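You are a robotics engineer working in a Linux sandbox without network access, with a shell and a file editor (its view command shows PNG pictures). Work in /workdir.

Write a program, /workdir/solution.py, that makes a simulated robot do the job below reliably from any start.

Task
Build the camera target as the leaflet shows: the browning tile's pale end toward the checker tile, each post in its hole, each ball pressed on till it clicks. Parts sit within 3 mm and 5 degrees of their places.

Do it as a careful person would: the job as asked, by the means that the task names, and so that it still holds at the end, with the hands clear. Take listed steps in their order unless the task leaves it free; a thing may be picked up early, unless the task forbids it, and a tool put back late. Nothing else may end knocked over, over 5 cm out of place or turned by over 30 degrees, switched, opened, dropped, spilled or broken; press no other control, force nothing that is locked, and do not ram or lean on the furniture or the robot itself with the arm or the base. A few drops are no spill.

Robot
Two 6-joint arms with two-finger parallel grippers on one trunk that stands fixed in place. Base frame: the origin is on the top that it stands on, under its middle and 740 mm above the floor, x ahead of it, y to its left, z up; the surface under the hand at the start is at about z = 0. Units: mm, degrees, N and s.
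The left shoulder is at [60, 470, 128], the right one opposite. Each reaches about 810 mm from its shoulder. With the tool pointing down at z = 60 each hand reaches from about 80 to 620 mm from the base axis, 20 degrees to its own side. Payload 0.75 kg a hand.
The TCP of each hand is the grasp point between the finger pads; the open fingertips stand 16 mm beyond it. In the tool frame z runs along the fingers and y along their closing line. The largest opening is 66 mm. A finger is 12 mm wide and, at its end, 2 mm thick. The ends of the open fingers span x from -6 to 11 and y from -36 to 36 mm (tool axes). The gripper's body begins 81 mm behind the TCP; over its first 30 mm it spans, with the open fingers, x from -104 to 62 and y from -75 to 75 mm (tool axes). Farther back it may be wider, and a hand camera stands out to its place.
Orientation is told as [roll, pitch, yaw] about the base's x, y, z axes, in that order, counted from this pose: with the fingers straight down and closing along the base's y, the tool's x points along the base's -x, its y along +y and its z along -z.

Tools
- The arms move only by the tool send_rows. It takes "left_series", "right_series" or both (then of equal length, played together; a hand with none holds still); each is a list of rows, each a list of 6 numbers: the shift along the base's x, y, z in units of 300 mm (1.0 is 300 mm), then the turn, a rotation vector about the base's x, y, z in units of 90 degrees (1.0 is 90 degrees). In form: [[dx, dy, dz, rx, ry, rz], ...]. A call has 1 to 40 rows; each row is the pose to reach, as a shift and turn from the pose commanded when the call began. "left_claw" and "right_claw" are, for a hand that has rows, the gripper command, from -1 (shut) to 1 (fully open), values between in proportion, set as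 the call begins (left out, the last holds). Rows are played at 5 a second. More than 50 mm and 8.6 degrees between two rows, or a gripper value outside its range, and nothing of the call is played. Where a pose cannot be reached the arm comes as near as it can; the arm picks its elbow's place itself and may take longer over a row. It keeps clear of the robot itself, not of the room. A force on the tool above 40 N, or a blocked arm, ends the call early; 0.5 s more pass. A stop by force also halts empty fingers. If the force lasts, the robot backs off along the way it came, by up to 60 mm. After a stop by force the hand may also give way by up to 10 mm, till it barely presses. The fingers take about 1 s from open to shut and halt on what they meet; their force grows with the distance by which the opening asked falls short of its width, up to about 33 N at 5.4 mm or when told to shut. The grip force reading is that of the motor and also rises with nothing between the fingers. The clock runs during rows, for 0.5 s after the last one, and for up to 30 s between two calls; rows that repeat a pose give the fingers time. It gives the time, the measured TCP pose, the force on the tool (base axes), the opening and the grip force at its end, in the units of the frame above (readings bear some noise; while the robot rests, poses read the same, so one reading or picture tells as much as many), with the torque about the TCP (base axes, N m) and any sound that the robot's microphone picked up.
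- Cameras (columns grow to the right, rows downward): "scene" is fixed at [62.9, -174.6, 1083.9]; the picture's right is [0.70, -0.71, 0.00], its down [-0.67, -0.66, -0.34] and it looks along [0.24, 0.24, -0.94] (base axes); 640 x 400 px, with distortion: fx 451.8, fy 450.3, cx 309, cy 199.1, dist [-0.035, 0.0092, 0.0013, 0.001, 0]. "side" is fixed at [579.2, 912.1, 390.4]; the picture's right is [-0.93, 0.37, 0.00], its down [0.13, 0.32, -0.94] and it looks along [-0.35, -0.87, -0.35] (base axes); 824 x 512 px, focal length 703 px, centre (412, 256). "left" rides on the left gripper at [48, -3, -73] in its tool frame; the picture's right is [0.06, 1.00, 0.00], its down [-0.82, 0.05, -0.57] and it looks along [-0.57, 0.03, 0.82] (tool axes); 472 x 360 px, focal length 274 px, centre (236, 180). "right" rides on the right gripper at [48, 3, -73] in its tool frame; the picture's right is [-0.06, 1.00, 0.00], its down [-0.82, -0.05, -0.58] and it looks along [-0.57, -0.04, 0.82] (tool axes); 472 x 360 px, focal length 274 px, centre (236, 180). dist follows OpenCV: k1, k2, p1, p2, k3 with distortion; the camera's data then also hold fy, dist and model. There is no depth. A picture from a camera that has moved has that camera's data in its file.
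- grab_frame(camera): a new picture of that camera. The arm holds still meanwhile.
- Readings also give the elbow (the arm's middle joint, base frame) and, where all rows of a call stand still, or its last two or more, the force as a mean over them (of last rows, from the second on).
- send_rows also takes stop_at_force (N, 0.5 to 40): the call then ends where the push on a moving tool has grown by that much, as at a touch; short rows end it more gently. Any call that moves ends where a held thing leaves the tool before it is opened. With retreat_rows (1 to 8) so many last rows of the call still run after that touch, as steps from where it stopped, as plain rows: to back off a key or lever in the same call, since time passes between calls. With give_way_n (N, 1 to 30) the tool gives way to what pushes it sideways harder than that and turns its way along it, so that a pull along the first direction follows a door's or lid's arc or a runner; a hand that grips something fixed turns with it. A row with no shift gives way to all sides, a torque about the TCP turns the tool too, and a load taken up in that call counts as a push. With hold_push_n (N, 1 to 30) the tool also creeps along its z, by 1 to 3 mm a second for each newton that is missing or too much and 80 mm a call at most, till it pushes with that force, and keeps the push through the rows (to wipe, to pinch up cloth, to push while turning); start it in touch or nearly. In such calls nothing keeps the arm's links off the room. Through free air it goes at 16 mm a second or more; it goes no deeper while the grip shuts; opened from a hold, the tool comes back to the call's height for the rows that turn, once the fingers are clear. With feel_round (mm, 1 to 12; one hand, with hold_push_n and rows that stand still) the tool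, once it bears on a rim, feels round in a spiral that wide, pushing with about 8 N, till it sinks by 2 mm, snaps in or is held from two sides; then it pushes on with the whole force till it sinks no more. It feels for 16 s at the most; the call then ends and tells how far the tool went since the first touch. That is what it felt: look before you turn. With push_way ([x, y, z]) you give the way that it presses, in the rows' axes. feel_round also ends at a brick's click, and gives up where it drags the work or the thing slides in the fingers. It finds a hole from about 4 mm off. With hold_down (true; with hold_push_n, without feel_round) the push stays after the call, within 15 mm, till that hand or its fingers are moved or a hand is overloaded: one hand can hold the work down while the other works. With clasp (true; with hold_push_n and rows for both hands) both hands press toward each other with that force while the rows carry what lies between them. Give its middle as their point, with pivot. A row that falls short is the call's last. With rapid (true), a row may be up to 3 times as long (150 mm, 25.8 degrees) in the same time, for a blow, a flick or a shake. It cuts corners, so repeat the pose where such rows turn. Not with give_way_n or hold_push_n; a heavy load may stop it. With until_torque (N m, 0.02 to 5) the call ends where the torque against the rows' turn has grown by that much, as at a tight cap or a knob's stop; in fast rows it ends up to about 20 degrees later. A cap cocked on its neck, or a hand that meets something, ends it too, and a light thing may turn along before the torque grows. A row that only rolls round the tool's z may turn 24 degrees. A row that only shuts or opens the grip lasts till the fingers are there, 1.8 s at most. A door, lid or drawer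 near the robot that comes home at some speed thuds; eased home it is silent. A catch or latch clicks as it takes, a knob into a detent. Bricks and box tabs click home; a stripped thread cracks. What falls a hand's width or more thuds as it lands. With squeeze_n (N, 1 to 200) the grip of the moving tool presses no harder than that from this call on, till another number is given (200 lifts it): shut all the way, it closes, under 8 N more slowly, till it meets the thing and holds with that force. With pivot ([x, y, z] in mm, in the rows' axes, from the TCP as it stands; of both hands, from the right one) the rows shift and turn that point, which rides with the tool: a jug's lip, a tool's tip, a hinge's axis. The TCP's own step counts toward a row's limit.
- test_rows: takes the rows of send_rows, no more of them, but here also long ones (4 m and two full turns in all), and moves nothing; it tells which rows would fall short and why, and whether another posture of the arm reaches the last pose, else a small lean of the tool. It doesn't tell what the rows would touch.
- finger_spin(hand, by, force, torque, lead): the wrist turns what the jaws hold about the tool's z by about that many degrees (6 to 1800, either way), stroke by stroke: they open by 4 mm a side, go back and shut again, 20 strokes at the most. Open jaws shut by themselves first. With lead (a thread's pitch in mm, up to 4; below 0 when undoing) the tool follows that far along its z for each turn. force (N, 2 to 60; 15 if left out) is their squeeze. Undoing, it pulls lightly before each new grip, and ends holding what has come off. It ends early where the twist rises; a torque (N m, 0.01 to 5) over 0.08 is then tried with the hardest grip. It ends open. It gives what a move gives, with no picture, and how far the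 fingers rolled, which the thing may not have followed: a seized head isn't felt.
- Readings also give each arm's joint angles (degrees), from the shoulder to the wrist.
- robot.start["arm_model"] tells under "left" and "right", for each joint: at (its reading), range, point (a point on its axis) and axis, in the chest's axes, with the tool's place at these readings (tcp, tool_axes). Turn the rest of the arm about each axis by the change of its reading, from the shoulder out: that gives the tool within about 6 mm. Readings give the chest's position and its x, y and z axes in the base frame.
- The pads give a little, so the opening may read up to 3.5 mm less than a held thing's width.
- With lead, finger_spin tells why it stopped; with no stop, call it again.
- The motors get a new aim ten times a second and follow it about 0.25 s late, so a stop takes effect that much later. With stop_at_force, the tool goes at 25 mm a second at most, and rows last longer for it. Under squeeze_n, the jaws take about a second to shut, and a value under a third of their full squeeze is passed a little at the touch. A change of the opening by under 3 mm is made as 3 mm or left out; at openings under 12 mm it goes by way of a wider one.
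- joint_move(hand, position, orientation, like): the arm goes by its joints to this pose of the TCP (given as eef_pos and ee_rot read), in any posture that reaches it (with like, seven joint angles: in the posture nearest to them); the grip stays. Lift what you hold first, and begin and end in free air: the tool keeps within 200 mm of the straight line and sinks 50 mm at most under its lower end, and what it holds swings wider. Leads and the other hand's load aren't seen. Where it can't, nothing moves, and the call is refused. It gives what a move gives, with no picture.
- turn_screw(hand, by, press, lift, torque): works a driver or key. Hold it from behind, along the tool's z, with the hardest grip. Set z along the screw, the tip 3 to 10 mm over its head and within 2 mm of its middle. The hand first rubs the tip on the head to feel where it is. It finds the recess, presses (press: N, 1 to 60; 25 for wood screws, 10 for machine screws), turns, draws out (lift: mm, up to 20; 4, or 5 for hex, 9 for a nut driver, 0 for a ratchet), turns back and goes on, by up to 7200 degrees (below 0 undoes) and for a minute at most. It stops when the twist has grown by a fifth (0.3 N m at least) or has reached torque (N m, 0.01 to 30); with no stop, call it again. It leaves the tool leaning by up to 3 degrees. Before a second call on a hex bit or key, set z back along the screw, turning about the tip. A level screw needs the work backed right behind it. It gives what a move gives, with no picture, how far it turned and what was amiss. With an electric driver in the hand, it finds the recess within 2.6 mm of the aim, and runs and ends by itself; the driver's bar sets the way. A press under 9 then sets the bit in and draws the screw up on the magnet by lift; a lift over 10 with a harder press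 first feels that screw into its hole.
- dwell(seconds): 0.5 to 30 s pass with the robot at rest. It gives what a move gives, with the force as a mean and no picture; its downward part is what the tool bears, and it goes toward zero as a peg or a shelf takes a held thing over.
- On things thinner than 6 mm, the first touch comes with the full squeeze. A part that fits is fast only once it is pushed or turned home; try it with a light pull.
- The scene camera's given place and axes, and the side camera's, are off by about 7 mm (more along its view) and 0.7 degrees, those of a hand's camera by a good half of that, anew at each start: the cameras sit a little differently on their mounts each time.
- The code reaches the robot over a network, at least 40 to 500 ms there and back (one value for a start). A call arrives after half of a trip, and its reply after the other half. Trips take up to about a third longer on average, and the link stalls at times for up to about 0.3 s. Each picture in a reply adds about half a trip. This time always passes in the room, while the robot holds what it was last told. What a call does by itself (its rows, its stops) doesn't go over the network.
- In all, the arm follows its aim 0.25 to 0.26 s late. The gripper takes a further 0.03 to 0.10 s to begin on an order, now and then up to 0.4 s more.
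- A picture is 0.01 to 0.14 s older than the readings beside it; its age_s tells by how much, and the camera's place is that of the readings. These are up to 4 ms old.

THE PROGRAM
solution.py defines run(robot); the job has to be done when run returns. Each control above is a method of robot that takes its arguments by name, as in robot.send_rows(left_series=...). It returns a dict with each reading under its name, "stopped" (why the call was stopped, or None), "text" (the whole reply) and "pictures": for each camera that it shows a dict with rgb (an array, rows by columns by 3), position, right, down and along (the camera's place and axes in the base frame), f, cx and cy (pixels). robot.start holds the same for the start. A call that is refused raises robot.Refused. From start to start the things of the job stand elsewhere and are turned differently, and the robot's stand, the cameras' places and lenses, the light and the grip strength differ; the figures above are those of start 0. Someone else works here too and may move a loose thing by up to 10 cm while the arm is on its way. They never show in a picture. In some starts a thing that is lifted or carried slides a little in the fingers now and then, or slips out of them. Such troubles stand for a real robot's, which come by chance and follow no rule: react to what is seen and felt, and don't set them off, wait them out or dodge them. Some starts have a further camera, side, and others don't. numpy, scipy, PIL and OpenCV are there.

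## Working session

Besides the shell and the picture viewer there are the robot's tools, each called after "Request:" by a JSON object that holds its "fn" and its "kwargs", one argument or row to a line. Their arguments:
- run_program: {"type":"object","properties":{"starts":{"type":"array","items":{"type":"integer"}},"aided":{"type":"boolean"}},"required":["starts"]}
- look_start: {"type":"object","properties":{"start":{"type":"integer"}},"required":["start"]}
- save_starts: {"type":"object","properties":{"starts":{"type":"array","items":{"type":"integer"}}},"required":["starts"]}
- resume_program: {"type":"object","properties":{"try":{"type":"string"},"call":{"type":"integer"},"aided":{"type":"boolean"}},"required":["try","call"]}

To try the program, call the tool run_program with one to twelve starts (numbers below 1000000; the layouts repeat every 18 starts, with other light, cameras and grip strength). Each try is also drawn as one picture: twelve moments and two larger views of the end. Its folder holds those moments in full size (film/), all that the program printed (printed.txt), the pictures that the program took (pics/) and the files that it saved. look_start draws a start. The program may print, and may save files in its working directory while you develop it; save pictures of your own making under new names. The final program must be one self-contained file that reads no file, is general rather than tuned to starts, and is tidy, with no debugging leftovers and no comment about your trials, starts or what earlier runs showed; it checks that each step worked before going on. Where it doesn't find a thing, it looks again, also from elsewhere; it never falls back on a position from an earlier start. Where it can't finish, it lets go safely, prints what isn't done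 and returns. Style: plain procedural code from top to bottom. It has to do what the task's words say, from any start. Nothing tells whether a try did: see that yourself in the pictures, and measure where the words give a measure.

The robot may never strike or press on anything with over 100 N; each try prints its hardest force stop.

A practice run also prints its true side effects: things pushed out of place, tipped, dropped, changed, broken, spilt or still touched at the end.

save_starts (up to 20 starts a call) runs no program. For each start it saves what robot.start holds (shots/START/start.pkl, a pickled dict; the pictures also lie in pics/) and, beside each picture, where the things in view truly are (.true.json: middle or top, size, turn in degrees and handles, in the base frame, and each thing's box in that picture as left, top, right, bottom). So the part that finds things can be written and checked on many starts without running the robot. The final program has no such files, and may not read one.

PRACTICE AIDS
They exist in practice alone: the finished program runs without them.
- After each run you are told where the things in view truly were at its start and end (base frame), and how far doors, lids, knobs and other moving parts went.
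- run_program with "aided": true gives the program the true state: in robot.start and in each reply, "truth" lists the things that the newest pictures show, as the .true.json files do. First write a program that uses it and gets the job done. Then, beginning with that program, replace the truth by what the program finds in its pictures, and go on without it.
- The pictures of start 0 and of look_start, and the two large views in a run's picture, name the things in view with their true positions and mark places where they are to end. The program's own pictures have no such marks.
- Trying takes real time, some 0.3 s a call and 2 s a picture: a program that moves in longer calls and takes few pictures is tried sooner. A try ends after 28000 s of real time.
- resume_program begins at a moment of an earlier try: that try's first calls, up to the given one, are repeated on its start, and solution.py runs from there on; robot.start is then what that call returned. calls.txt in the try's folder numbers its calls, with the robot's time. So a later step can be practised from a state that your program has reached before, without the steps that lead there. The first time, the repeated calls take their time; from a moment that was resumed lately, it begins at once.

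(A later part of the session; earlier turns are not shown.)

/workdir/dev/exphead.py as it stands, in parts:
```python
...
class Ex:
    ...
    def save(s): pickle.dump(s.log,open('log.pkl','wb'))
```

View /workdir/runs/026_start208/film.png

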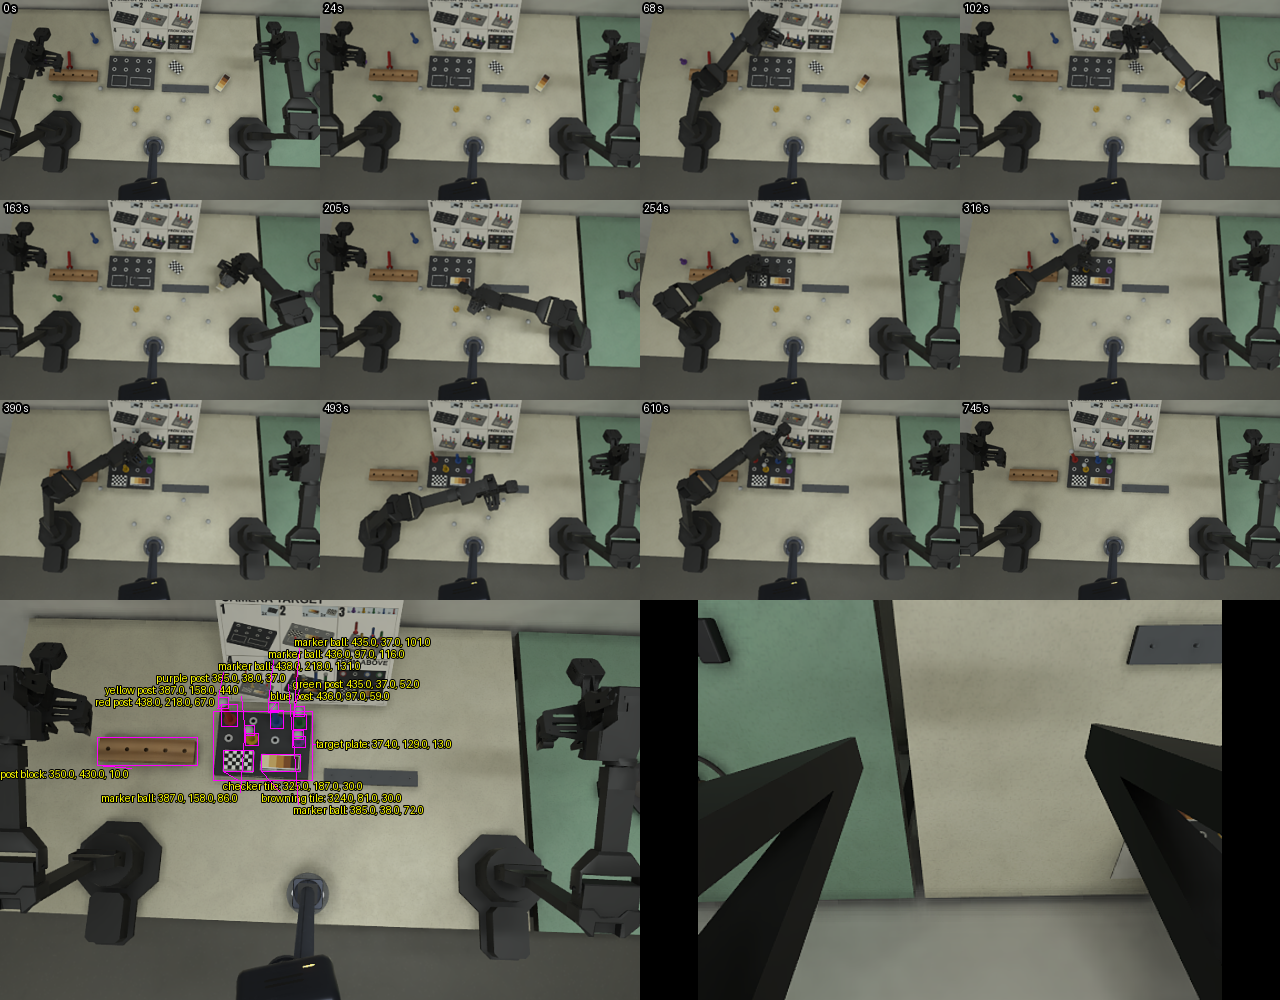

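Request:
{"fn": "run_program", "kwargs": {
  "starts": [212,213,214,215,216,217,4021,9177,31415,77003,250004,888888],
  "aided": false
}}

```text
start 212: the program ran to its end; ended at 700 s after 480 calls; force stops 0; side effects: none; picture: runs/027_start212/film.png
truly, at the start (base frame, mm): target plate middle [196.0, 12.0, 13.0], turned 4.0 degrees; checker tile middle [389.0, -105.0, 8.0], turned 149.0 degrees; browning tile middle [368.0, -256.0, 8.0], turned -127.0 degrees; red post middle [432.0, 359.0, 13.0], turned -168.0 degrees; blue post middle [165.0, 196.0, 51.0], turned 7.0 degrees; green post middle [362.0, 297.0, 44.0], turned -156.0 degrees; yellow post middle [446.0, 176.0, 36.0], turned 12.0 degrees; purple post middle [422.0, 98.0, 29.0], turned -148.0 degrees; marker ball middle [219.0, -446.0, 14.0], turned -72.0 degrees; marker ball middle [390.0, 33.0, 14.0], turned 118.0 degrees; marker ball middle [258.0, -297.0, 22.0], turned -104.0 degrees; marker ball middle [101.0, -209.0, 14.0], turned -28.0 degrees; marker ball middle [150.0, -365.0, 14.0], turned -88.0 degrees; post block middle [300.0, 280.0, 10.0], turned -90.0 degrees; leaflet middle [559.0, -158.0, 133.0], turned -86.0 degrees; peg strip middle [235.0, -268.0, 7.0], turned -82.0 degrees
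truly, at the end (base frame, mm): target plate middle [196.0, 12.0, 13.0], turned 4.0 degrees; checker tile middle [142.0, -43.0, 30.0], turned 4.0 degrees; browning tile middle [248.0, -34.0, 30.0], turned 4.0 degrees; red post middle [102.0, 68.0, 67.0], turned -33.0 degrees; blue post middle [221.0, 76.0, 59.0], turned 3.0 degrees; green post middle [282.0, 80.0, 52.0], turned 162.0 degrees; yellow post middle [166.0, 22.0, 44.0], turned -39.0 degrees; purple post middle [285.0, 30.0, 37.0], turned 177.0 degrees; marker ball middle [102.0, 68.0, 131.0], turned 157.0 degrees; marker ball middle [166.0, 22.0, 86.0], turned -178.0 degrees; marker ball middle [285.0, 30.0, 72.0], turned -53.0 degrees; marker ball middle [221.0, 76.0, 116.0], turned -24.0 degrees; marker ball middle [282.0, 80.0, 101.0], turned 141.0 degrees; post block middle [300.0, 280.0, 10.0], turned -90.0 degrees; peg strip middle [235.0, -268.0, 7.0], turned -82.0 degrees
The camera target is built.

start 213: the program ran to its end; ended at 1067 s after 586 calls; force stops 0; side effects: none; picture: runs/027_start213/film.png
truly, at the start (base frame, mm): target plate middle [369.0, 70.0, 13.0], turned 92.0 degrees; checker tile middle [456.0, -153.0, 8.0], turned -64.0 degrees; browning tile middle [424.0, -392.0, 8.0], turned 66.0 degrees; red post middle [171.0, 267.0, 13.0], turned 106.0 degrees; blue post middle [564.0, 368.0, 51.0], turned 84.0 degrees; green post middle [263.0, 397.0, 44.0], turned -45.0 degrees; yellow post middle [443.0, 389.0, 36.0], turned 165.0 degrees; purple post middle [429.0, 263.0, 29.0], turned -41.0 degrees; marker ball middle [77.0, -98.0, 14.0], turned -76.0 degrees; marker ball middle [311.0, -398.0, 14.0], turned 165.0 degrees; marker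 ball middle [370.0, -155.0, 14.0], turned -163.0 degrees; marker ball middle [208.0, -195.0, 14.0], turned 178.0 degrees; marker ball middle [375.0, -253.0, 14.0], turned 95.0 degrees; peg strip middle [300.0, -200.0, 7.0], turned -90.0 degrees; leaflet middle [620.0, -166.0, 133.0], turned -91.0 degrees; post block middle [350.0, 380.0, 10.0], turned -90.0 degrees
truly, at the end (base frame, mm): target plate middle [369.0, 70.0, 13.0], turned 92.0 degrees; checker tile middle [421.0, 14.0, 30.0], turned 92.0 degrees; browning tile middle [417.0, 119.0, 30.0], turned 92.0 degrees; red post middle [310.0, -22.0, 67.0], turned 92.0 degrees; blue post middle [306.0, 98.0, 59.0], turned 28.0 degrees; green post middle [304.0, 158.0, 52.0], turned -73.0 degrees; yellow post middle [358.0, 39.0, 44.0], turned 122.0 degrees; purple post middle [354.0, 159.0, 37.0], turned -55.0 degrees; marker ball middle [358.0, 39.0, 86.0], turned -43.0 degrees; marker ball middle [310.0, -22.0, 131.0], turned -151.0 degrees; marker ball middle [354.0, 159.0, 72.0], turned 95.0 degrees; marker ball middle [304.0, 158.0, 101.0], turned -90.0 degrees; marker ball middle [306.0, 98.0, 116.0], turned 23.0 degrees; post block middle [350.0, 380.0, 10.0], turned -90.0 degrees; peg strip middle [300.0, -200.0, 7.0], turned -90.0 degrees
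Setback: the ball won't go into its place
Setback: the ball won't go into its place
The camera target is built.

start 214: the program ran to its end; ended at 804 s after 485 calls; force stops 0; side effects: none; picture: runs/027_start214/film.png
truly, at the start (base frame, mm): target plate middle [235.0, -16.0, 13.0], turned -88.0 degrees; checker tile middle [80.0, -161.0, 8.0], turned -98.0 degrees; browning tile middle [351.0, -369.0, 8.0], turned 100.0 degrees; red post middle [334.0, 471.0, 13.0], turned -93.0 degrees; blue post middle [194.0, 287.0, 51.0], turned 113.0 degrees; green post middle [409.0, -14.0, 44.0], turned 165.0 degrees; yellow post middle [187.0, 390.0, 36.0], turned -31.0 degrees; purple post middle [508.0, 194.0, 13.0], turned -67.0 degrees; marker ball middle [221.0, -469.0, 14.0], turned -87.0 degrees; marker ball middle [378.0, -153.0, 14.0], turned 53.0 degrees; marker ball middle [358.0, -278.0, 14.0], turned 90.0 degrees; marker ball middle [397.0, -215.0, 14.0], turned -56.0 degrees; marker ball middle [102.0, -280.0, 14.0], turned 168.0 degrees; post block middle [370.0, 269.0, 10.0], turned -65.0 degrees; leaflet middle [562.0, -191.0, 133.0], turned -92.0 degrees; peg strip middle [250.0, -300.0, 7.0], turned -90.0 degrees
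truly, at the end (base frame, mm): target plate middle [235.0, -16.0, 13.0], turned -88.0 degrees; checker tile middle [183.0, 41.0, 30.0], turned -88.0 degrees; browning tile middle [187.0, -65.0, 30.0], turned -88.0 degrees; red post middle [295.0, 76.0, 67.0], turned -74.0 degrees; blue post middle [298.0, -44.0, 59.0], turned 100.0 degrees; green post middle [300.0, -104.0, 52.0], turned -170.0 degrees; yellow post middle [246.0, 15.0, 44.0], turned -73.0 degrees; purple post middle [250.0, -105.0, 37.0], turned -102.0 degrees; marker ball middle [295.0, 76.0, 131.0], turned -160.0 degrees; marker ball middle [246.0, 15.0, 86.0], turned 71.0 degrees; marker ball middle [298.0, -44.0, 116.0], turned 123.0 degrees; marker ball middle [300.0, -104.0, 101.0], turned -53.0 degrees; marker ball middle [250.0, -105.0, 72.0], turned 141.0 degrees; peg strip middle [250.0, -300.0, 7.0], turned -90.0 degrees; post block middle [370.0, 269.0, 10.0], turned -65.0 degrees
The camera target is built.

start 215: the program ran to its end; ended at 744 s after 485 calls; force stops 0; side effects: none; picture: runs/027_start215/film.png
truly, at the start (base frame, mm): target plate middle [376.0, -34.0, 13.0], turned -95.0 degrees; checker tile middle [346.0, -498.0, 8.0], turned -129.0 degrees; browning tile middle [422.0, -280.0, 8.0], turned -85.0 degrees; red post middle [197.0, 56.0, 13.0], turned -143.0 degrees; blue post middle [563.0, 172.0, 51.0], turned -60.0 degrees; green post middle [137.0, 169.0, 44.0], turned -2.0 degrees; yellow post middle [591.0, 53.0, 36.0], turned 170.0 degrees; purple post middle [468.0, 267.0, 29.0], turned 107.0 degrees; marker ball middle [240.0, -34.0, 14.0], turned 132.0 degrees; marker ball middle [171.0, -373.0, 14.0], turned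 -101.0 degrees; marker ball middle [456.0, -198.0, 14.0], turned -94.0 degrees; marker ball middle [191.0, -71.0, 14.0], turned 144.0 degrees; marker ball middle [228.0, -217.0, 14.0], turned 144.0 degrees; peg strip middle [300.0, -300.0, 7.0], turned -90.0 degrees; post block middle [350.0, 280.0, 10.0], turned -90.0 degrees; leaflet middle [608.0, -293.0, 133.0], turned -95.0 degrees
truly, at the end (base frame, mm): target plate middle [376.0, -34.0, 13.0], turned -95.0 degrees; checker tile middle [331.0, 28.0, 30.0], turned -94.0 degrees; browning tile middle [322.0, -78.0, 30.0], turned -95.0 degrees; red post middle [446.0, 51.0, 67.0], turned -71.0 degrees; blue post middle [436.0, -69.0, 59.0], turned -87.0 degrees; green post middle [430.0, -128.0, 52.0], turned 26.0 degrees; yellow post middle [391.0, -5.0, 44.0], turned 150.0 degrees; purple post middle [381.0, -124.0, 37.0], turned 147.0 degrees; marker ball middle [436.0, -69.0, 116.0], turned 112.0 degrees; marker ball middle [381.0, -124.0, 72.0], turned 179.0 degrees; marker ball middle [446.0, 51.0, 131.0], turned -119.0 degrees; marker ball middle [430.0, -128.0, 101.0], turned 110.0 degrees; marker ball middle [391.0, -5.0, 86.0], turned 19.0 degrees; peg strip middle [300.0, -300.0, 7.0], turned -90.0 degrees; post block middle [350.0, 280.0, 10.0], turned -90.0 degrees; leaflet middle [608.0, -293.0, 133.0], turned -95.0 degrees
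The camera target is built.

start 216: the program ran to its end; ended at 731 s after 511 calls; force stops 0; side effects: none; picture: runs/027_start216/film.png
truly, at the start (base frame, mm): target plate middle [193.0, 174.0, 13.0], turned -83.0 degrees; checker tile middle [391.0, -56.0, 8.0], turned -75.0 degrees; browning tile middle [270.0, -347.0, 8.0], turned -6.0 degrees; red post middle [427.0, 349.0, 13.0], turned 160.0 degrees; blue post middle [493.0, 249.0, 51.0], turned -11.0 degrees; green post middle [452.0, 463.0, 44.0], turned 134.0 degrees; yellow post middle [345.0, 245.0, 36.0], turned -93.0 degrees; purple post middle [237.0, 428.0, 29.0], turned -48.0 degrees; marker ball middle [480.0, 113.0, 14.0], turned -42.0 degrees; marker ball middle [370.0, -215.0, 14.0], turned 179.0 degrees; marker ball middle [147.0, -117.0, 14.0], turned -173.0 degrees; marker ball middle [353.0, -310.0, 14.0], turned 15.0 degrees; marker ball middle [452.0, -172.0, 14.0], turned -124.0 degrees; peg strip middle [300.0, -150.0, 7.0], turned -90.0 degrees; leaflet middle [624.0, -110.0, 133.0], turned -90.0 degrees; post block middle [350.0, 430.0, 10.0], turned -90.0 degrees
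truly, at the end (base frame, mm): target plate middle [193.0, 174.0, 13.0], turned -83.0 degrees; checker tile middle [136.0, 226.0, 30.0], turned -83.0 degrees; browning tile middle [149.0, 121.0, 30.0], turned -83.0 degrees; red post middle [244.0, 271.0, 67.0], turned -15.0 degrees; blue post middle [258.0, 152.0, 59.0], turned -48.0 degrees; green post middle [265.0, 92.0, 52.0], turned 113.0 degrees; yellow post middle [201.0, 206.0, 44.0], turned -71.0 degrees; purple post middle [216.0, 86.0, 37.0], turned -115.0 degrees; marker ball middle [258.0, 152.0, 116.0], turned -53.0 degrees; marker ball middle [265.0, 92.0, 101.0], turned -158.0 degrees; marker ball middle [216.0, 86.0, 72.0], turned -171.0 degrees; marker ball middle [244.0, 271.0, 131.0], turned 92.0 degrees; marker ball middle [201.0, 206.0, 86.0], turned 4.0 degrees; post block middle [350.0, 430.0, 10.0], turned -90.0 degrees
The camera target is built.

start 217: the program ran to its end; ended at 864 s after 565 calls; force stops 0; side effects: none; picture: runs/027_start217/film.png
truly, at the start (base frame, mm): target plate middle [258.0, 114.0, 13.0], turned -92.0 degrees; checker tile middle [313.0, -131.0, 8.0], turned -123.0 degrees; browning tile middle [307.0, -286.0, 8.0], turned -78.0 degrees; red post middle [291.0, 617.0, 13.0], turned -75.0 degrees; blue post middle [406.0, 423.0, 51.0], turned 46.0 degrees; green post middle [146.0, 321.0, 12.0], turned -112.0 degrees; yellow post middle [78.0, 153.0, 36.0], turned -24.0 degrees; purple post middle [186.0, 393.0, 29.0], turned 98.0 degrees; marker ball middle [410.0, 142.0, 14.0], turned -152.0 degrees; marker ball middle [63.0, 83.0, 14.0], turned -46.0 degrees; marker ball middle [130.0, 77.0, 14.0], turned -121.0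 degrees; marker ball middle [150.0, -260.0, 14.0], turned -86.0 degrees; marker ball middle [107.0, -183.0, 14.0], turned 71.0 degrees; post block middle [250.0, 430.0, 10.0], turned -90.0 degrees; leaflet middle [504.0, -132.0, 133.0], turned -91.0 degrees; peg strip middle [200.0, -150.0, 7.0], turned -90.0 degrees
truly, at the end (base frame, mm): target plate middle [258.0, 114.0, 13.0], turned -92.0 degrees; checker tile middle [210.0, 173.0, 30.0], turned 88.0 degrees; browning tile middle [207.0, 68.0, 30.0], turned -92.0 degrees; red post middle [322.0, 203.0, 67.0], turned -43.0 degrees; blue post middle [319.0, 82.0, 59.0], turned -13.0 degrees; green post middle [317.0, 22.0, 52.0], turned -91.0 degrees; yellow post middle [270.0, 143.0, 44.0], turned 13.0 degrees; purple post middle [267.0, 24.0, 37.0], turned 63.0 degrees; marker ball middle [319.0, 82.0, 116.0], turned -124.0 degrees; marker ball middle [267.0, 24.0, 72.0], turned 2.0 degrees; marker ball middle [322.0, 203.0, 131.0], turned -137.0 degrees; marker ball middle [317.0, 22.0, 101.0], turned 153.0 degrees; marker ball middle [270.0, 143.0, 86.0], turned -155.0 degrees; post block middle [250.0, 430.0, 10.0], turned -90.0 degrees
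Setback: the browning tile isn't where it was
Setback: the yellow post has slid in the fingers
The camera target is built.

start 4021: the program ran to its end; ended at 819 s after 545 calls; force stops 0; side effects: none; picture: runs/027_start4021/film.png
truly, at the start (base frame, mm): target plate middle [384.0, 88.0, 13.0], turned -85.0 degrees; checker tile middle [453.0, -116.0, 8.0], turned 68.0 degrees; browning tile middle [452.0, -201.0, 8.0], turned 1.0 degrees; red post middle [296.0, 577.0, 13.0], turned -66.0 degrees; blue post middle [132.0, 239.0, 51.0], turned 155.0 degrees; green post middle [446.0, 406.0, 44.0], turned 132.0 degrees; yellow post middle [276.0, 359.0, 36.0], turned 117.0 degrees; purple post middle [267.0, 290.0, 29.0], turned 58.0 degrees; marker ball middle [486.0, -348.0, 14.0], turned -165.0 degrees; marker ball middle [340.0, -360.0, 14.0], turned -2.0 degrees; marker ball middle [236.0, -168.0, 14.0], turned 60.0 degrees; marker ball middle [226.0, -100.0, 14.0], turned 90.0 degrees; marker ball middle [104.0, -311.0, 14.0], turned 132.0 degrees; peg strip middle [300.0, -200.0, 7.0], turned -90.0 degrees; post block middle [350.0, 380.0, 10.0], turned -90.0 degrees; leaflet middle [624.0, -184.0, 133.0], turned -90.0 degrees
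truly, at the end (base frame, mm): target plate middle [384.0, 88.0, 13.0], turned -85.0 degrees; checker tile middle [329.0, 142.0, 30.0], turned 95.0 degrees; browning tile middle [338.0, 35.0, 30.0], turned -85.0 degrees; red post middle [438.0, 183.0, 67.0], turned -24.0 degrees; blue post middle [448.0, 64.0, 59.0], turned -170.0 degrees; green post middle [454.0, 4.0, 52.0], turned 107.0 degrees; yellow post middle [393.0, 119.0, 44.0], turned 122.0 degrees; purple post middle [404.0, -1.0, 37.0], turned -72.0 degrees; marker ball middle [454.0, 4.0, 101.0], turned -99.0 degrees; marker ball middle [448.0, 64.0, 116.0], turned 137.0 degrees; marker ball middle [393.0, 119.0, 86.0], turned 96.0 degrees; marker ball middle [438.0, 183.0, 131.0], turned 109.0 degrees; marker ball middle [404.0, -1.0, 72.0], turned -103.0 degrees; post block middle [350.0, 380.0, 10.0], turned -90.0 degrees; peg strip middle [300.0, -200.0, 7.0], turned -90.0 degrees
Setback: the ball isn't where it was
The camera target is built.

start 9177: the program ran to its end; ended at 832 s after 549 calls; force stops 0; side effects: none; picture: runs/027_start9177/film.png
truly, at the start (base frame, mm): target plate middle [369.0, 70.0, 13.0], turned 92.0 degrees; checker tile middle [456.0, -153.0, 8.0], turned -64.0 degrees; browning tile middle [424.0, -392.0, 8.0], turned 66.0 degrees; red post middle [171.0, 267.0, 13.0], turned 106.0 degrees; blue post middle [564.0, 368.0, 51.0], turned 84.0 degrees; green post middle [263.0, 397.0, 44.0], turned -45.0 degrees; yellow post middle [443.0, 389.0, 36.0], turned 165.0 degrees; purple post middle [429.0, 263.0, 29.0], turned -41.0 degrees; marker ball middle [77.0, -98.0, 14.0], turned -76.0 degrees; marker ball middle [311.0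, -398.0, 14.0], turned 165.0 degrees; marker ball middle [370.0, -155.0, 14.0], turned -163.0 degrees; marker ball middle [208.0, -195.0, 14.0], turned 178.0 degrees; marker ball middle [375.0, -253.0, 14.0], turned 95.0 degrees; peg strip middle [300.0, -200.0, 7.0], turned -90.0 degrees; post block middle [350.0, 380.0, 10.0], turned -90.0 degrees; leaflet middle [620.0, -166.0, 133.0], turned -91.0 degrees
truly, at the end (base frame, mm): target plate middle [369.0, 70.0, 13.0], turned 92.0 degrees; checker tile middle [421.0, 14.0, 30.0], turned 92.0 degrees; browning tile middle [418.0, 119.0, 30.0], turned 92.0 degrees; red post middle [310.0, -22.0, 67.0], turned 92.0 degrees; blue post middle [306.0, 98.0, 59.0], turned 25.0 degrees; green post middle [304.0, 158.0, 52.0], turned -73.0 degrees; yellow post middle [358.0, 40.0, 44.0], turned 122.0 degrees; purple post middle [354.0, 159.0, 37.0], turned -55.0 degrees; marker ball middle [354.0, 159.0, 72.0], turned -28.0 degrees; marker ball middle [310.0, -22.0, 131.0], turned -148.0 degrees; marker ball middle [304.0, 158.0, 101.0], turned 154.0 degrees; marker ball middle [358.0, 40.0, 86.0], turned -180.0 degrees; marker ball middle [306.0, 98.0, 116.0], turned 23.0 degrees; post block middle [350.0, 380.0, 10.0], turned -90.0 degrees; peg strip middle [300.0, -200.0, 7.0], turned -90.0 degrees
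Setback: the checker tile isn't where it was
The camera target is built.

start 31415: the program ran to its end; ended at 841 s after 555 calls; force stops 0; side effects: none; picture: runs/027_start31415/film.png
truly, at the start (base frame, mm): target plate middle [250.0, 90.0, 13.0], turned 69.0 degrees; checker tile middle [453.0, -145.0, 8.0], turned 79.0 degrees; browning tile middle [392.0, -339.0, 8.0], turned -165.0 degrees; red post middle [181.0, 295.0, 13.0], turned 29.0 degrees; blue post middle [338.0, 578.0, 51.0], turned 139.0 degrees; green post middle [530.0, 184.0, 44.0], turned 119.0 degrees; yellow post middle [555.0, 353.0, 36.0], turned -16.0 degrees; purple post middle [471.0, 309.0, 29.0], turned -40.0 degrees; marker ball middle [161.0, -367.0, 14.0], turned -170.0 degrees; marker ball middle [442.0, -31.0, 14.0], turned -17.0 degrees; marker ball middle [240.0, -143.0, 14.0], turned -143.0 degrees; marker ball middle [76.0, -127.0, 14.0], turned -112.0 degrees; marker ball middle [349.0, -128.0, 14.0], turned -59.0 degrees; post block middle [350.0, 380.0, 10.0], turned -90.0 degrees; peg strip middle [300.0, -200.0, 7.0], turned -90.0 degrees; leaflet middle [620.0, -184.0, 133.0], turned -92.0 degrees
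truly, at the end (base frame, mm): target plate middle [250.0, 90.0, 13.0], turned 69.0 degrees; checker tile middle [275.0, 17.0, 30.0], turned 69.0 degrees; browning tile middle [314.0, 116.0, 30.0], turned 69.0 degrees; red post middle [160.0, 28.0, 67.0], turned 56.0 degrees; blue post middle [204.0, 140.0, 59.0], turned 48.0 degrees; green post middle [225.0, 196.0, 52.0], turned 98.0 degrees; yellow post middle [229.0, 66.0, 44.0], turned -67.0 degrees; purple post middle [272.0, 177.0, 37.0], turned -68.0 degrees; marker ball middle [225.0, 196.0, 101.0], turned 4.0 degrees; marker ball middle [160.0, 28.0, 131.0], turned 22.0 degrees; marker ball middle [272.0, 177.0, 72.0], turned 135.0 degrees; marker ball middle [229.0, 66.0, 86.0], turned -88.0 degrees; marker ball middle [204.0, 140.0, 116.0], turned -155.0 degrees; post block middle [350.0, 380.0, 10.0], turned -90.0 degrees; peg strip middle [300.0, -200.0, 7.0], turned -90.0 degrees
Setback: the browning tile isn't where it was
The camera target is built.

start 77003: the program ran to its end; ended at 754 s after 513 calls; force stops 0; side effects: none; picture: runs/027_start77003/film.png
truly, at the start (base frame, mm): target plate middle [376.0, -34.0, 13.0], turned -95.0 degrees; checker tile middle [346.0, -498.0, 8.0], turned -129.0 degrees; browning tile middle [422.0, -280.0, 8.0], turned -85.0 degrees; red post middle [197.0, 56.0, 13.0], turned -143.0 degrees; blue post middle [563.0, 172.0, 51.0], turned -60.0 degrees; green post middle [137.0, 169.0, 44.0], turned -2.0 degrees; yellow post middle [591.0, 53.0, 36.0], turned 170.0 degrees; purple post middle [468.0, 267.0, 29.0], turned 107.0 degrees; marker ball middle [240.0, -34.0, 14.0], turned 132.0 degrees; marker ball middle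 [171.0, -373.0, 14.0], turned -101.0 degrees; marker ball middle [456.0, -198.0, 14.0], turned -94.0 degrees; marker ball middle [191.0, -71.0, 14.0], turned 144.0 degrees; marker ball middle [228.0, -217.0, 14.0], turned 144.0 degrees; peg strip middle [300.0, -300.0, 7.0], turned -90.0 degrees; leaflet middle [608.0, -293.0, 133.0], turned -95.0 degrees; post block middle [350.0, 280.0, 10.0], turned -90.0 degrees
truly, at the end (base frame, mm): target plate middle [376.0, -34.0, 13.0], turned -95.0 degrees; checker tile middle [331.0, 29.0, 30.0], turned -95.0 degrees; browning tile middle [323.0, -77.0, 30.0], turned -95.0 degrees; red post middle [446.0, 51.0, 67.0], turned -80.0 degrees; blue post middle [436.0, -69.0, 59.0], turned -91.0 degrees; green post middle [430.0, -128.0, 52.0], turned 33.0 degrees; yellow post middle [391.0, -5.0, 44.0], turned 154.0 degrees; purple post middle [380.0, -124.0, 37.0], turned 149.0 degrees; marker ball middle [436.0, -69.0, 116.0], turned 112.0 degrees; marker ball middle [391.0, -5.0, 86.0], turned 122.0 degrees; marker ball middle [446.0, 51.0, 131.0], turned -118.0 degrees; marker ball middle [430.0, -128.0, 101.0], turned 110.0 degrees; marker ball middle [380.0, -124.0, 72.0], turned 122.0 degrees; peg strip middle [300.0, -300.0, 7.0], turned -90.0 degrees; post block middle [350.0, 280.0, 10.0], turned -90.0 degrees; leaflet middle [608.0, -293.0, 133.0], turned -95.0 degrees
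The camera target is built.

start 250004: the program ran to its end; ended at 826 s after 471 calls; force stops 0; side effects: none; picture: runs/027_start250004/film.png
truly, at the start (base frame, mm): target plate middle [355.0, -49.0, 13.0], turned -93.0 degrees; checker tile middle [272.0, -534.0, 8.0], turned 104.0 degrees; browning tile middle [359.0, -435.0, 8.0], turned -73.0 degrees; red post middle [187.0, 348.0, 13.0], turned -1.0 degrees; blue post middle [372.0, 175.0, 51.0], turned 144.0 degrees; green post middle [168.0, 92.0, 44.0], turned 38.0 degrees; yellow post middle [398.0, 336.0, 36.0], turned -3.0 degrees; purple post middle [468.0, 216.0, 29.0], turned -126.0 degrees; marker ball middle [323.0, -333.0, 14.0], turned -45.0 degrees; marker ball middle [399.0, -327.0, 14.0], turned -117.0 degrees; marker ball middle [163.0, -8.0, 14.0], turned 151.0 degrees; marker ball middle [374.0, -241.0, 14.0], turned 140.0 degrees; marker ball middle [142.0, -246.0, 14.0], turned 83.0 degrees; post block middle [300.0, 230.0, 10.0], turned -90.0 degrees; peg strip middle [250.0, -350.0, 7.0], turned -90.0 degrees; leaflet middle [563.0, -332.0, 133.0], turned -91.0 degrees
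truly, at the end (base frame, mm): target plate middle [355.0, -49.0, 13.0], turned -93.0 degrees; checker tile middle [309.0, 12.0, 30.0], turned -93.0 degrees; browning tile middle [303.0, -94.0, 30.0], turned -93.0 degrees; red post middle [423.0, 38.0, 67.0], turned -20.0 degrees; blue post middle [415.0, -83.0, 59.0], turned 36.0 degrees; green post middle [412.0, -142.0, 52.0], turned -54.0 degrees; yellow post middle [369.0, -19.0, 44.0], turned -35.0 degrees; purple post middle [362.0, -139.0, 37.0], turned -82.0 degrees; marker ball middle [423.0, 38.0, 131.0], turned -122.0 degrees; marker ball middle [412.0, -142.0, 101.0], turned -135.0 degrees; marker ball middle [369.0, -19.0, 86.0], turned 133.0 degrees; marker ball middle [415.0, -83.0, 116.0], turned 151.0 degrees; marker ball middle [362.0, -139.0, 72.0], turned 50.0 degrees; peg strip middle [250.0, -350.0, 7.0], turned -90.0 degrees; leaflet middle [563.0, -332.0, 133.0], turned -91.0 degrees; post block middle [300.0, 230.0, 10.0], turned -90.0 degrees
The camera target is built.

start 888888: the program ran to its end; ended at 841 s after 488 calls; force stops 0; side effects: none; picture: runs/027_start888888/film.png
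truly, at the start (base frame, mm): target plate middle [334.0, -30.0, 13.0], turned 88.0 degrees; checker tile middle [124.0, -63.0, 8.0], turned -24.0 degrees; browning tile middle [379.0, -306.0, 8.0], turned -164.0 degrees; red post middle [223.0, 284.0, 16.0], turned -90.0 degrees; blue post middle [101.0, 33.0, 51.0], turned 73.0 degrees; green post middle [152.0, 110.0, 44.0], turned -65.0 degrees; yellow post middle [519.0, 303.0, 36.0], turned 67.0 degrees; purple post middle [194.0, 364.0, 29.0], turned -63.0 degrees; marker ball middle [337.0, -396.0, 14.0], turned -145.0 degrees; marker ball middle [141.0, -252.0, 14.0], turned -82.0 degrees; marker ball middle [250.0, -487.0, 14.0], turned 92.0 degrees; marker ball middle [200.0, 27.0, 14.0], turned -83.0 degrees; marker ball middle [148.0, -350.0, 14.0], turned -23.0 degrees; post block middle [305.0, 287.0, 10.0], turned -89.0 degrees; peg strip middle [250.0, -300.0, 7.0], turned -90.0 degrees; leaflet middle [564.0, -263.0, 133.0], turned -87.0 degrees
truly, at the end (base frame, mm): target plate middle [334.0, -30.0, 13.0], turned 88.0 degrees; checker tile middle [382.0, -89.0, 30.0], turned -92.0 degrees; browning tile middle [386.0, 16.0, 30.0], turned 88.0 degrees; red post middle [269.0, -117.0, 67.0], turned 61.0 degrees; blue post middle [274.0, 2.0, 59.0], turned 106.0 degrees; green post middle [276.0, 62.0, 52.0], turned -36.0 degrees; yellow post middle [321.0, -59.0, 44.0], turned 36.0 degrees; purple post middle [326.0, 60.0, 37.0], turned -77.0 degrees; marker ball middle [276.0, 62.0, 101.0], turned 62.0 degrees; marker ball middle [321.0, -59.0, 86.0], turned -99.0 degrees; marker ball middle [269.0, -117.0, 131.0], turned 150.0 degrees; marker ball middle [274.0, 2.0, 116.0], turned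 5.0 degrees; marker ball middle [326.0, 60.0, 72.0], turned 126.0 degrees; post block middle [305.0, 287.0, 10.0], turned -89.0 degrees; peg strip middle [250.0, -300.0, 7.0], turned -90.0 degrees; leaflet middle [564.0, -263.0, 133.0], turned -87.0 degrees
The camera target is built.
```

```bash
cd /workdir; cmp solution.py runs/027_start888888/solution.py && echo same
python - <<'E'
import re
s=open('tmp/meas.py').read()
new='''T={212:[196,12,4,142,-43,4,248,-34,4,102,68,221,76,282,80,166,22,285,30],
213:[369,70,92,421,14,92,417,119,92,310,-22,306,98,304,158,358,39,354,159],
214:[235,-16,-88,183,41,-88,187,-65,-88,295,76,298,-44,300,-104,246,15,250,-105],
215:[376,-34,-95,331,28,-94,322,-78,-95,446,51,436,-69,430,-128,391,-5,381,-124],
216:[193,174,-83,136,226,-83,149,121,-83,244,271,258,152,265,92,201,206,216,86],
217:[258,114,-92,210,173,88,207,68,-92,322,203,319,82,317,22,270,143,267,24],
4021:[384,88,-85,329,142,95,338,35,-85,438,183,448,64,454,4,393,119,404,-1],
9177:[369,70,92,421,14,92,418,119,92,310,-22,306,98,304,158,358,40,354,159],
31415:[250,90,69,275,17,69,314,116,69,160,28,204,140,225,196,229,66,272,177],
77003:[376,-34,-95,331,29,-95,323,-77,-95,446,51,436,-69,430,-128,391,-5,380,-124],
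250004:[355,-49,-93,309,12,-93,303,-94,-93,423,38,415,-83,412,-142,369,-19,362,-139],
888888:[334,-30,88,382,-89,-92,386,16,88,269,-117,274,2,276,62,321,-59,326,60]}
W='''
exec(re.sub(r'T=\{.*?\}\nW=',new,s,flags=re.S))
from PIL import Image
ims=[Image.open(f'runs/027_start{s}/film.png').crop((0,600,640,1000)) for s in (213,217,4021,31415)]
o=Image.new('RGB',(1280,800))
for i,m in enumerate(ims): o.paste(m,(640*(i%2),400*(i//2)))
o.save('tmp/ends.png')
E
grep -H Setback runs/02[67]_start*/printed.txt; grep -n "truth\|open(\|pickle\|note(\|start [0-9]" solution.py; python -m py_compile solution.py && wc -l solution.py
```

```text
same
212 worst 1.1 mm checker 0 deg browning 0 deg
213 worst 0.8 mm checker 0 deg browning 0 deg
214 worst 1.2 mm checker 0 deg browning 0 deg
215 worst 1.1 mm checker 1 deg browning 0 deg
216 worst 0.8 mm checker 0 deg browning 0 deg
217 worst 1.6 mm checker 0 deg browning 0 deg
4021 worst 0.9 mm checker 0 deg browning 0 deg
9177 worst 1.0 mm checker 0 deg browning 0 deg
31415 worst 1.6 mm checker 0 deg browning 0 deg
77003 worst 1.1 mm checker 0 deg browning 0 deg
250004 worst 1.4 mm checker 0 deg browning 0 deg
888888 worst 0.9 mm checker 0 deg browning 0 deg
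runs/026_start208/printed.txt:Setback: the ball won't go into its place
runs/027_start213/printed.txt:Setback: the ball won't go into its place
runs/027_start213/printed.txt:Setback: the ball won't go into its place
runs/027_start217/printed.txt:Setback: the browning tile isn't where it was
runs/027_start217/printed.txt:Setback: the yellow post has slid in the fingers
runs/027_start31415/printed.txt:Setback: the browning tile isn't where it was
runs/027_start4021/printed.txt:Setback: the ball isn't where it was
runs/027_start9177/printed.txt:Setback: the checker tile isn't where it was
1589 solution.py
```

View /workdir/tmp/ends.png

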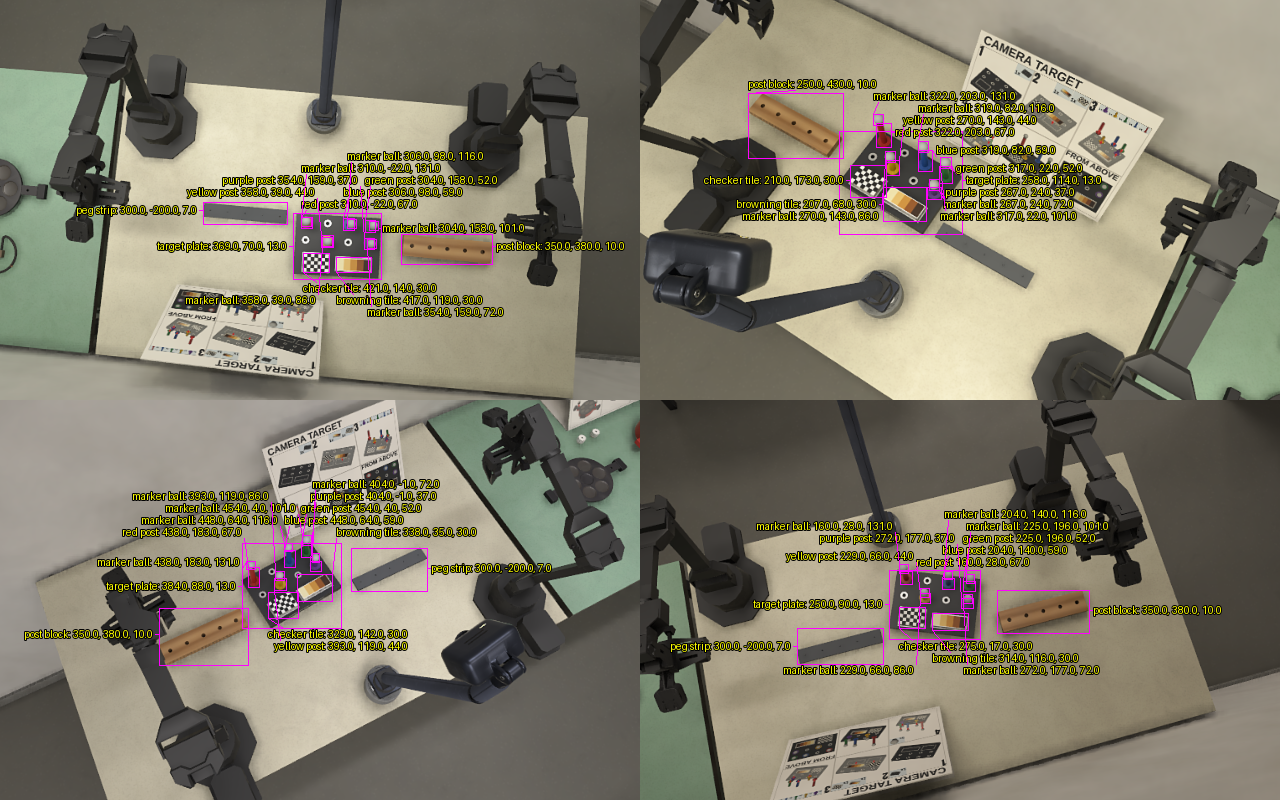

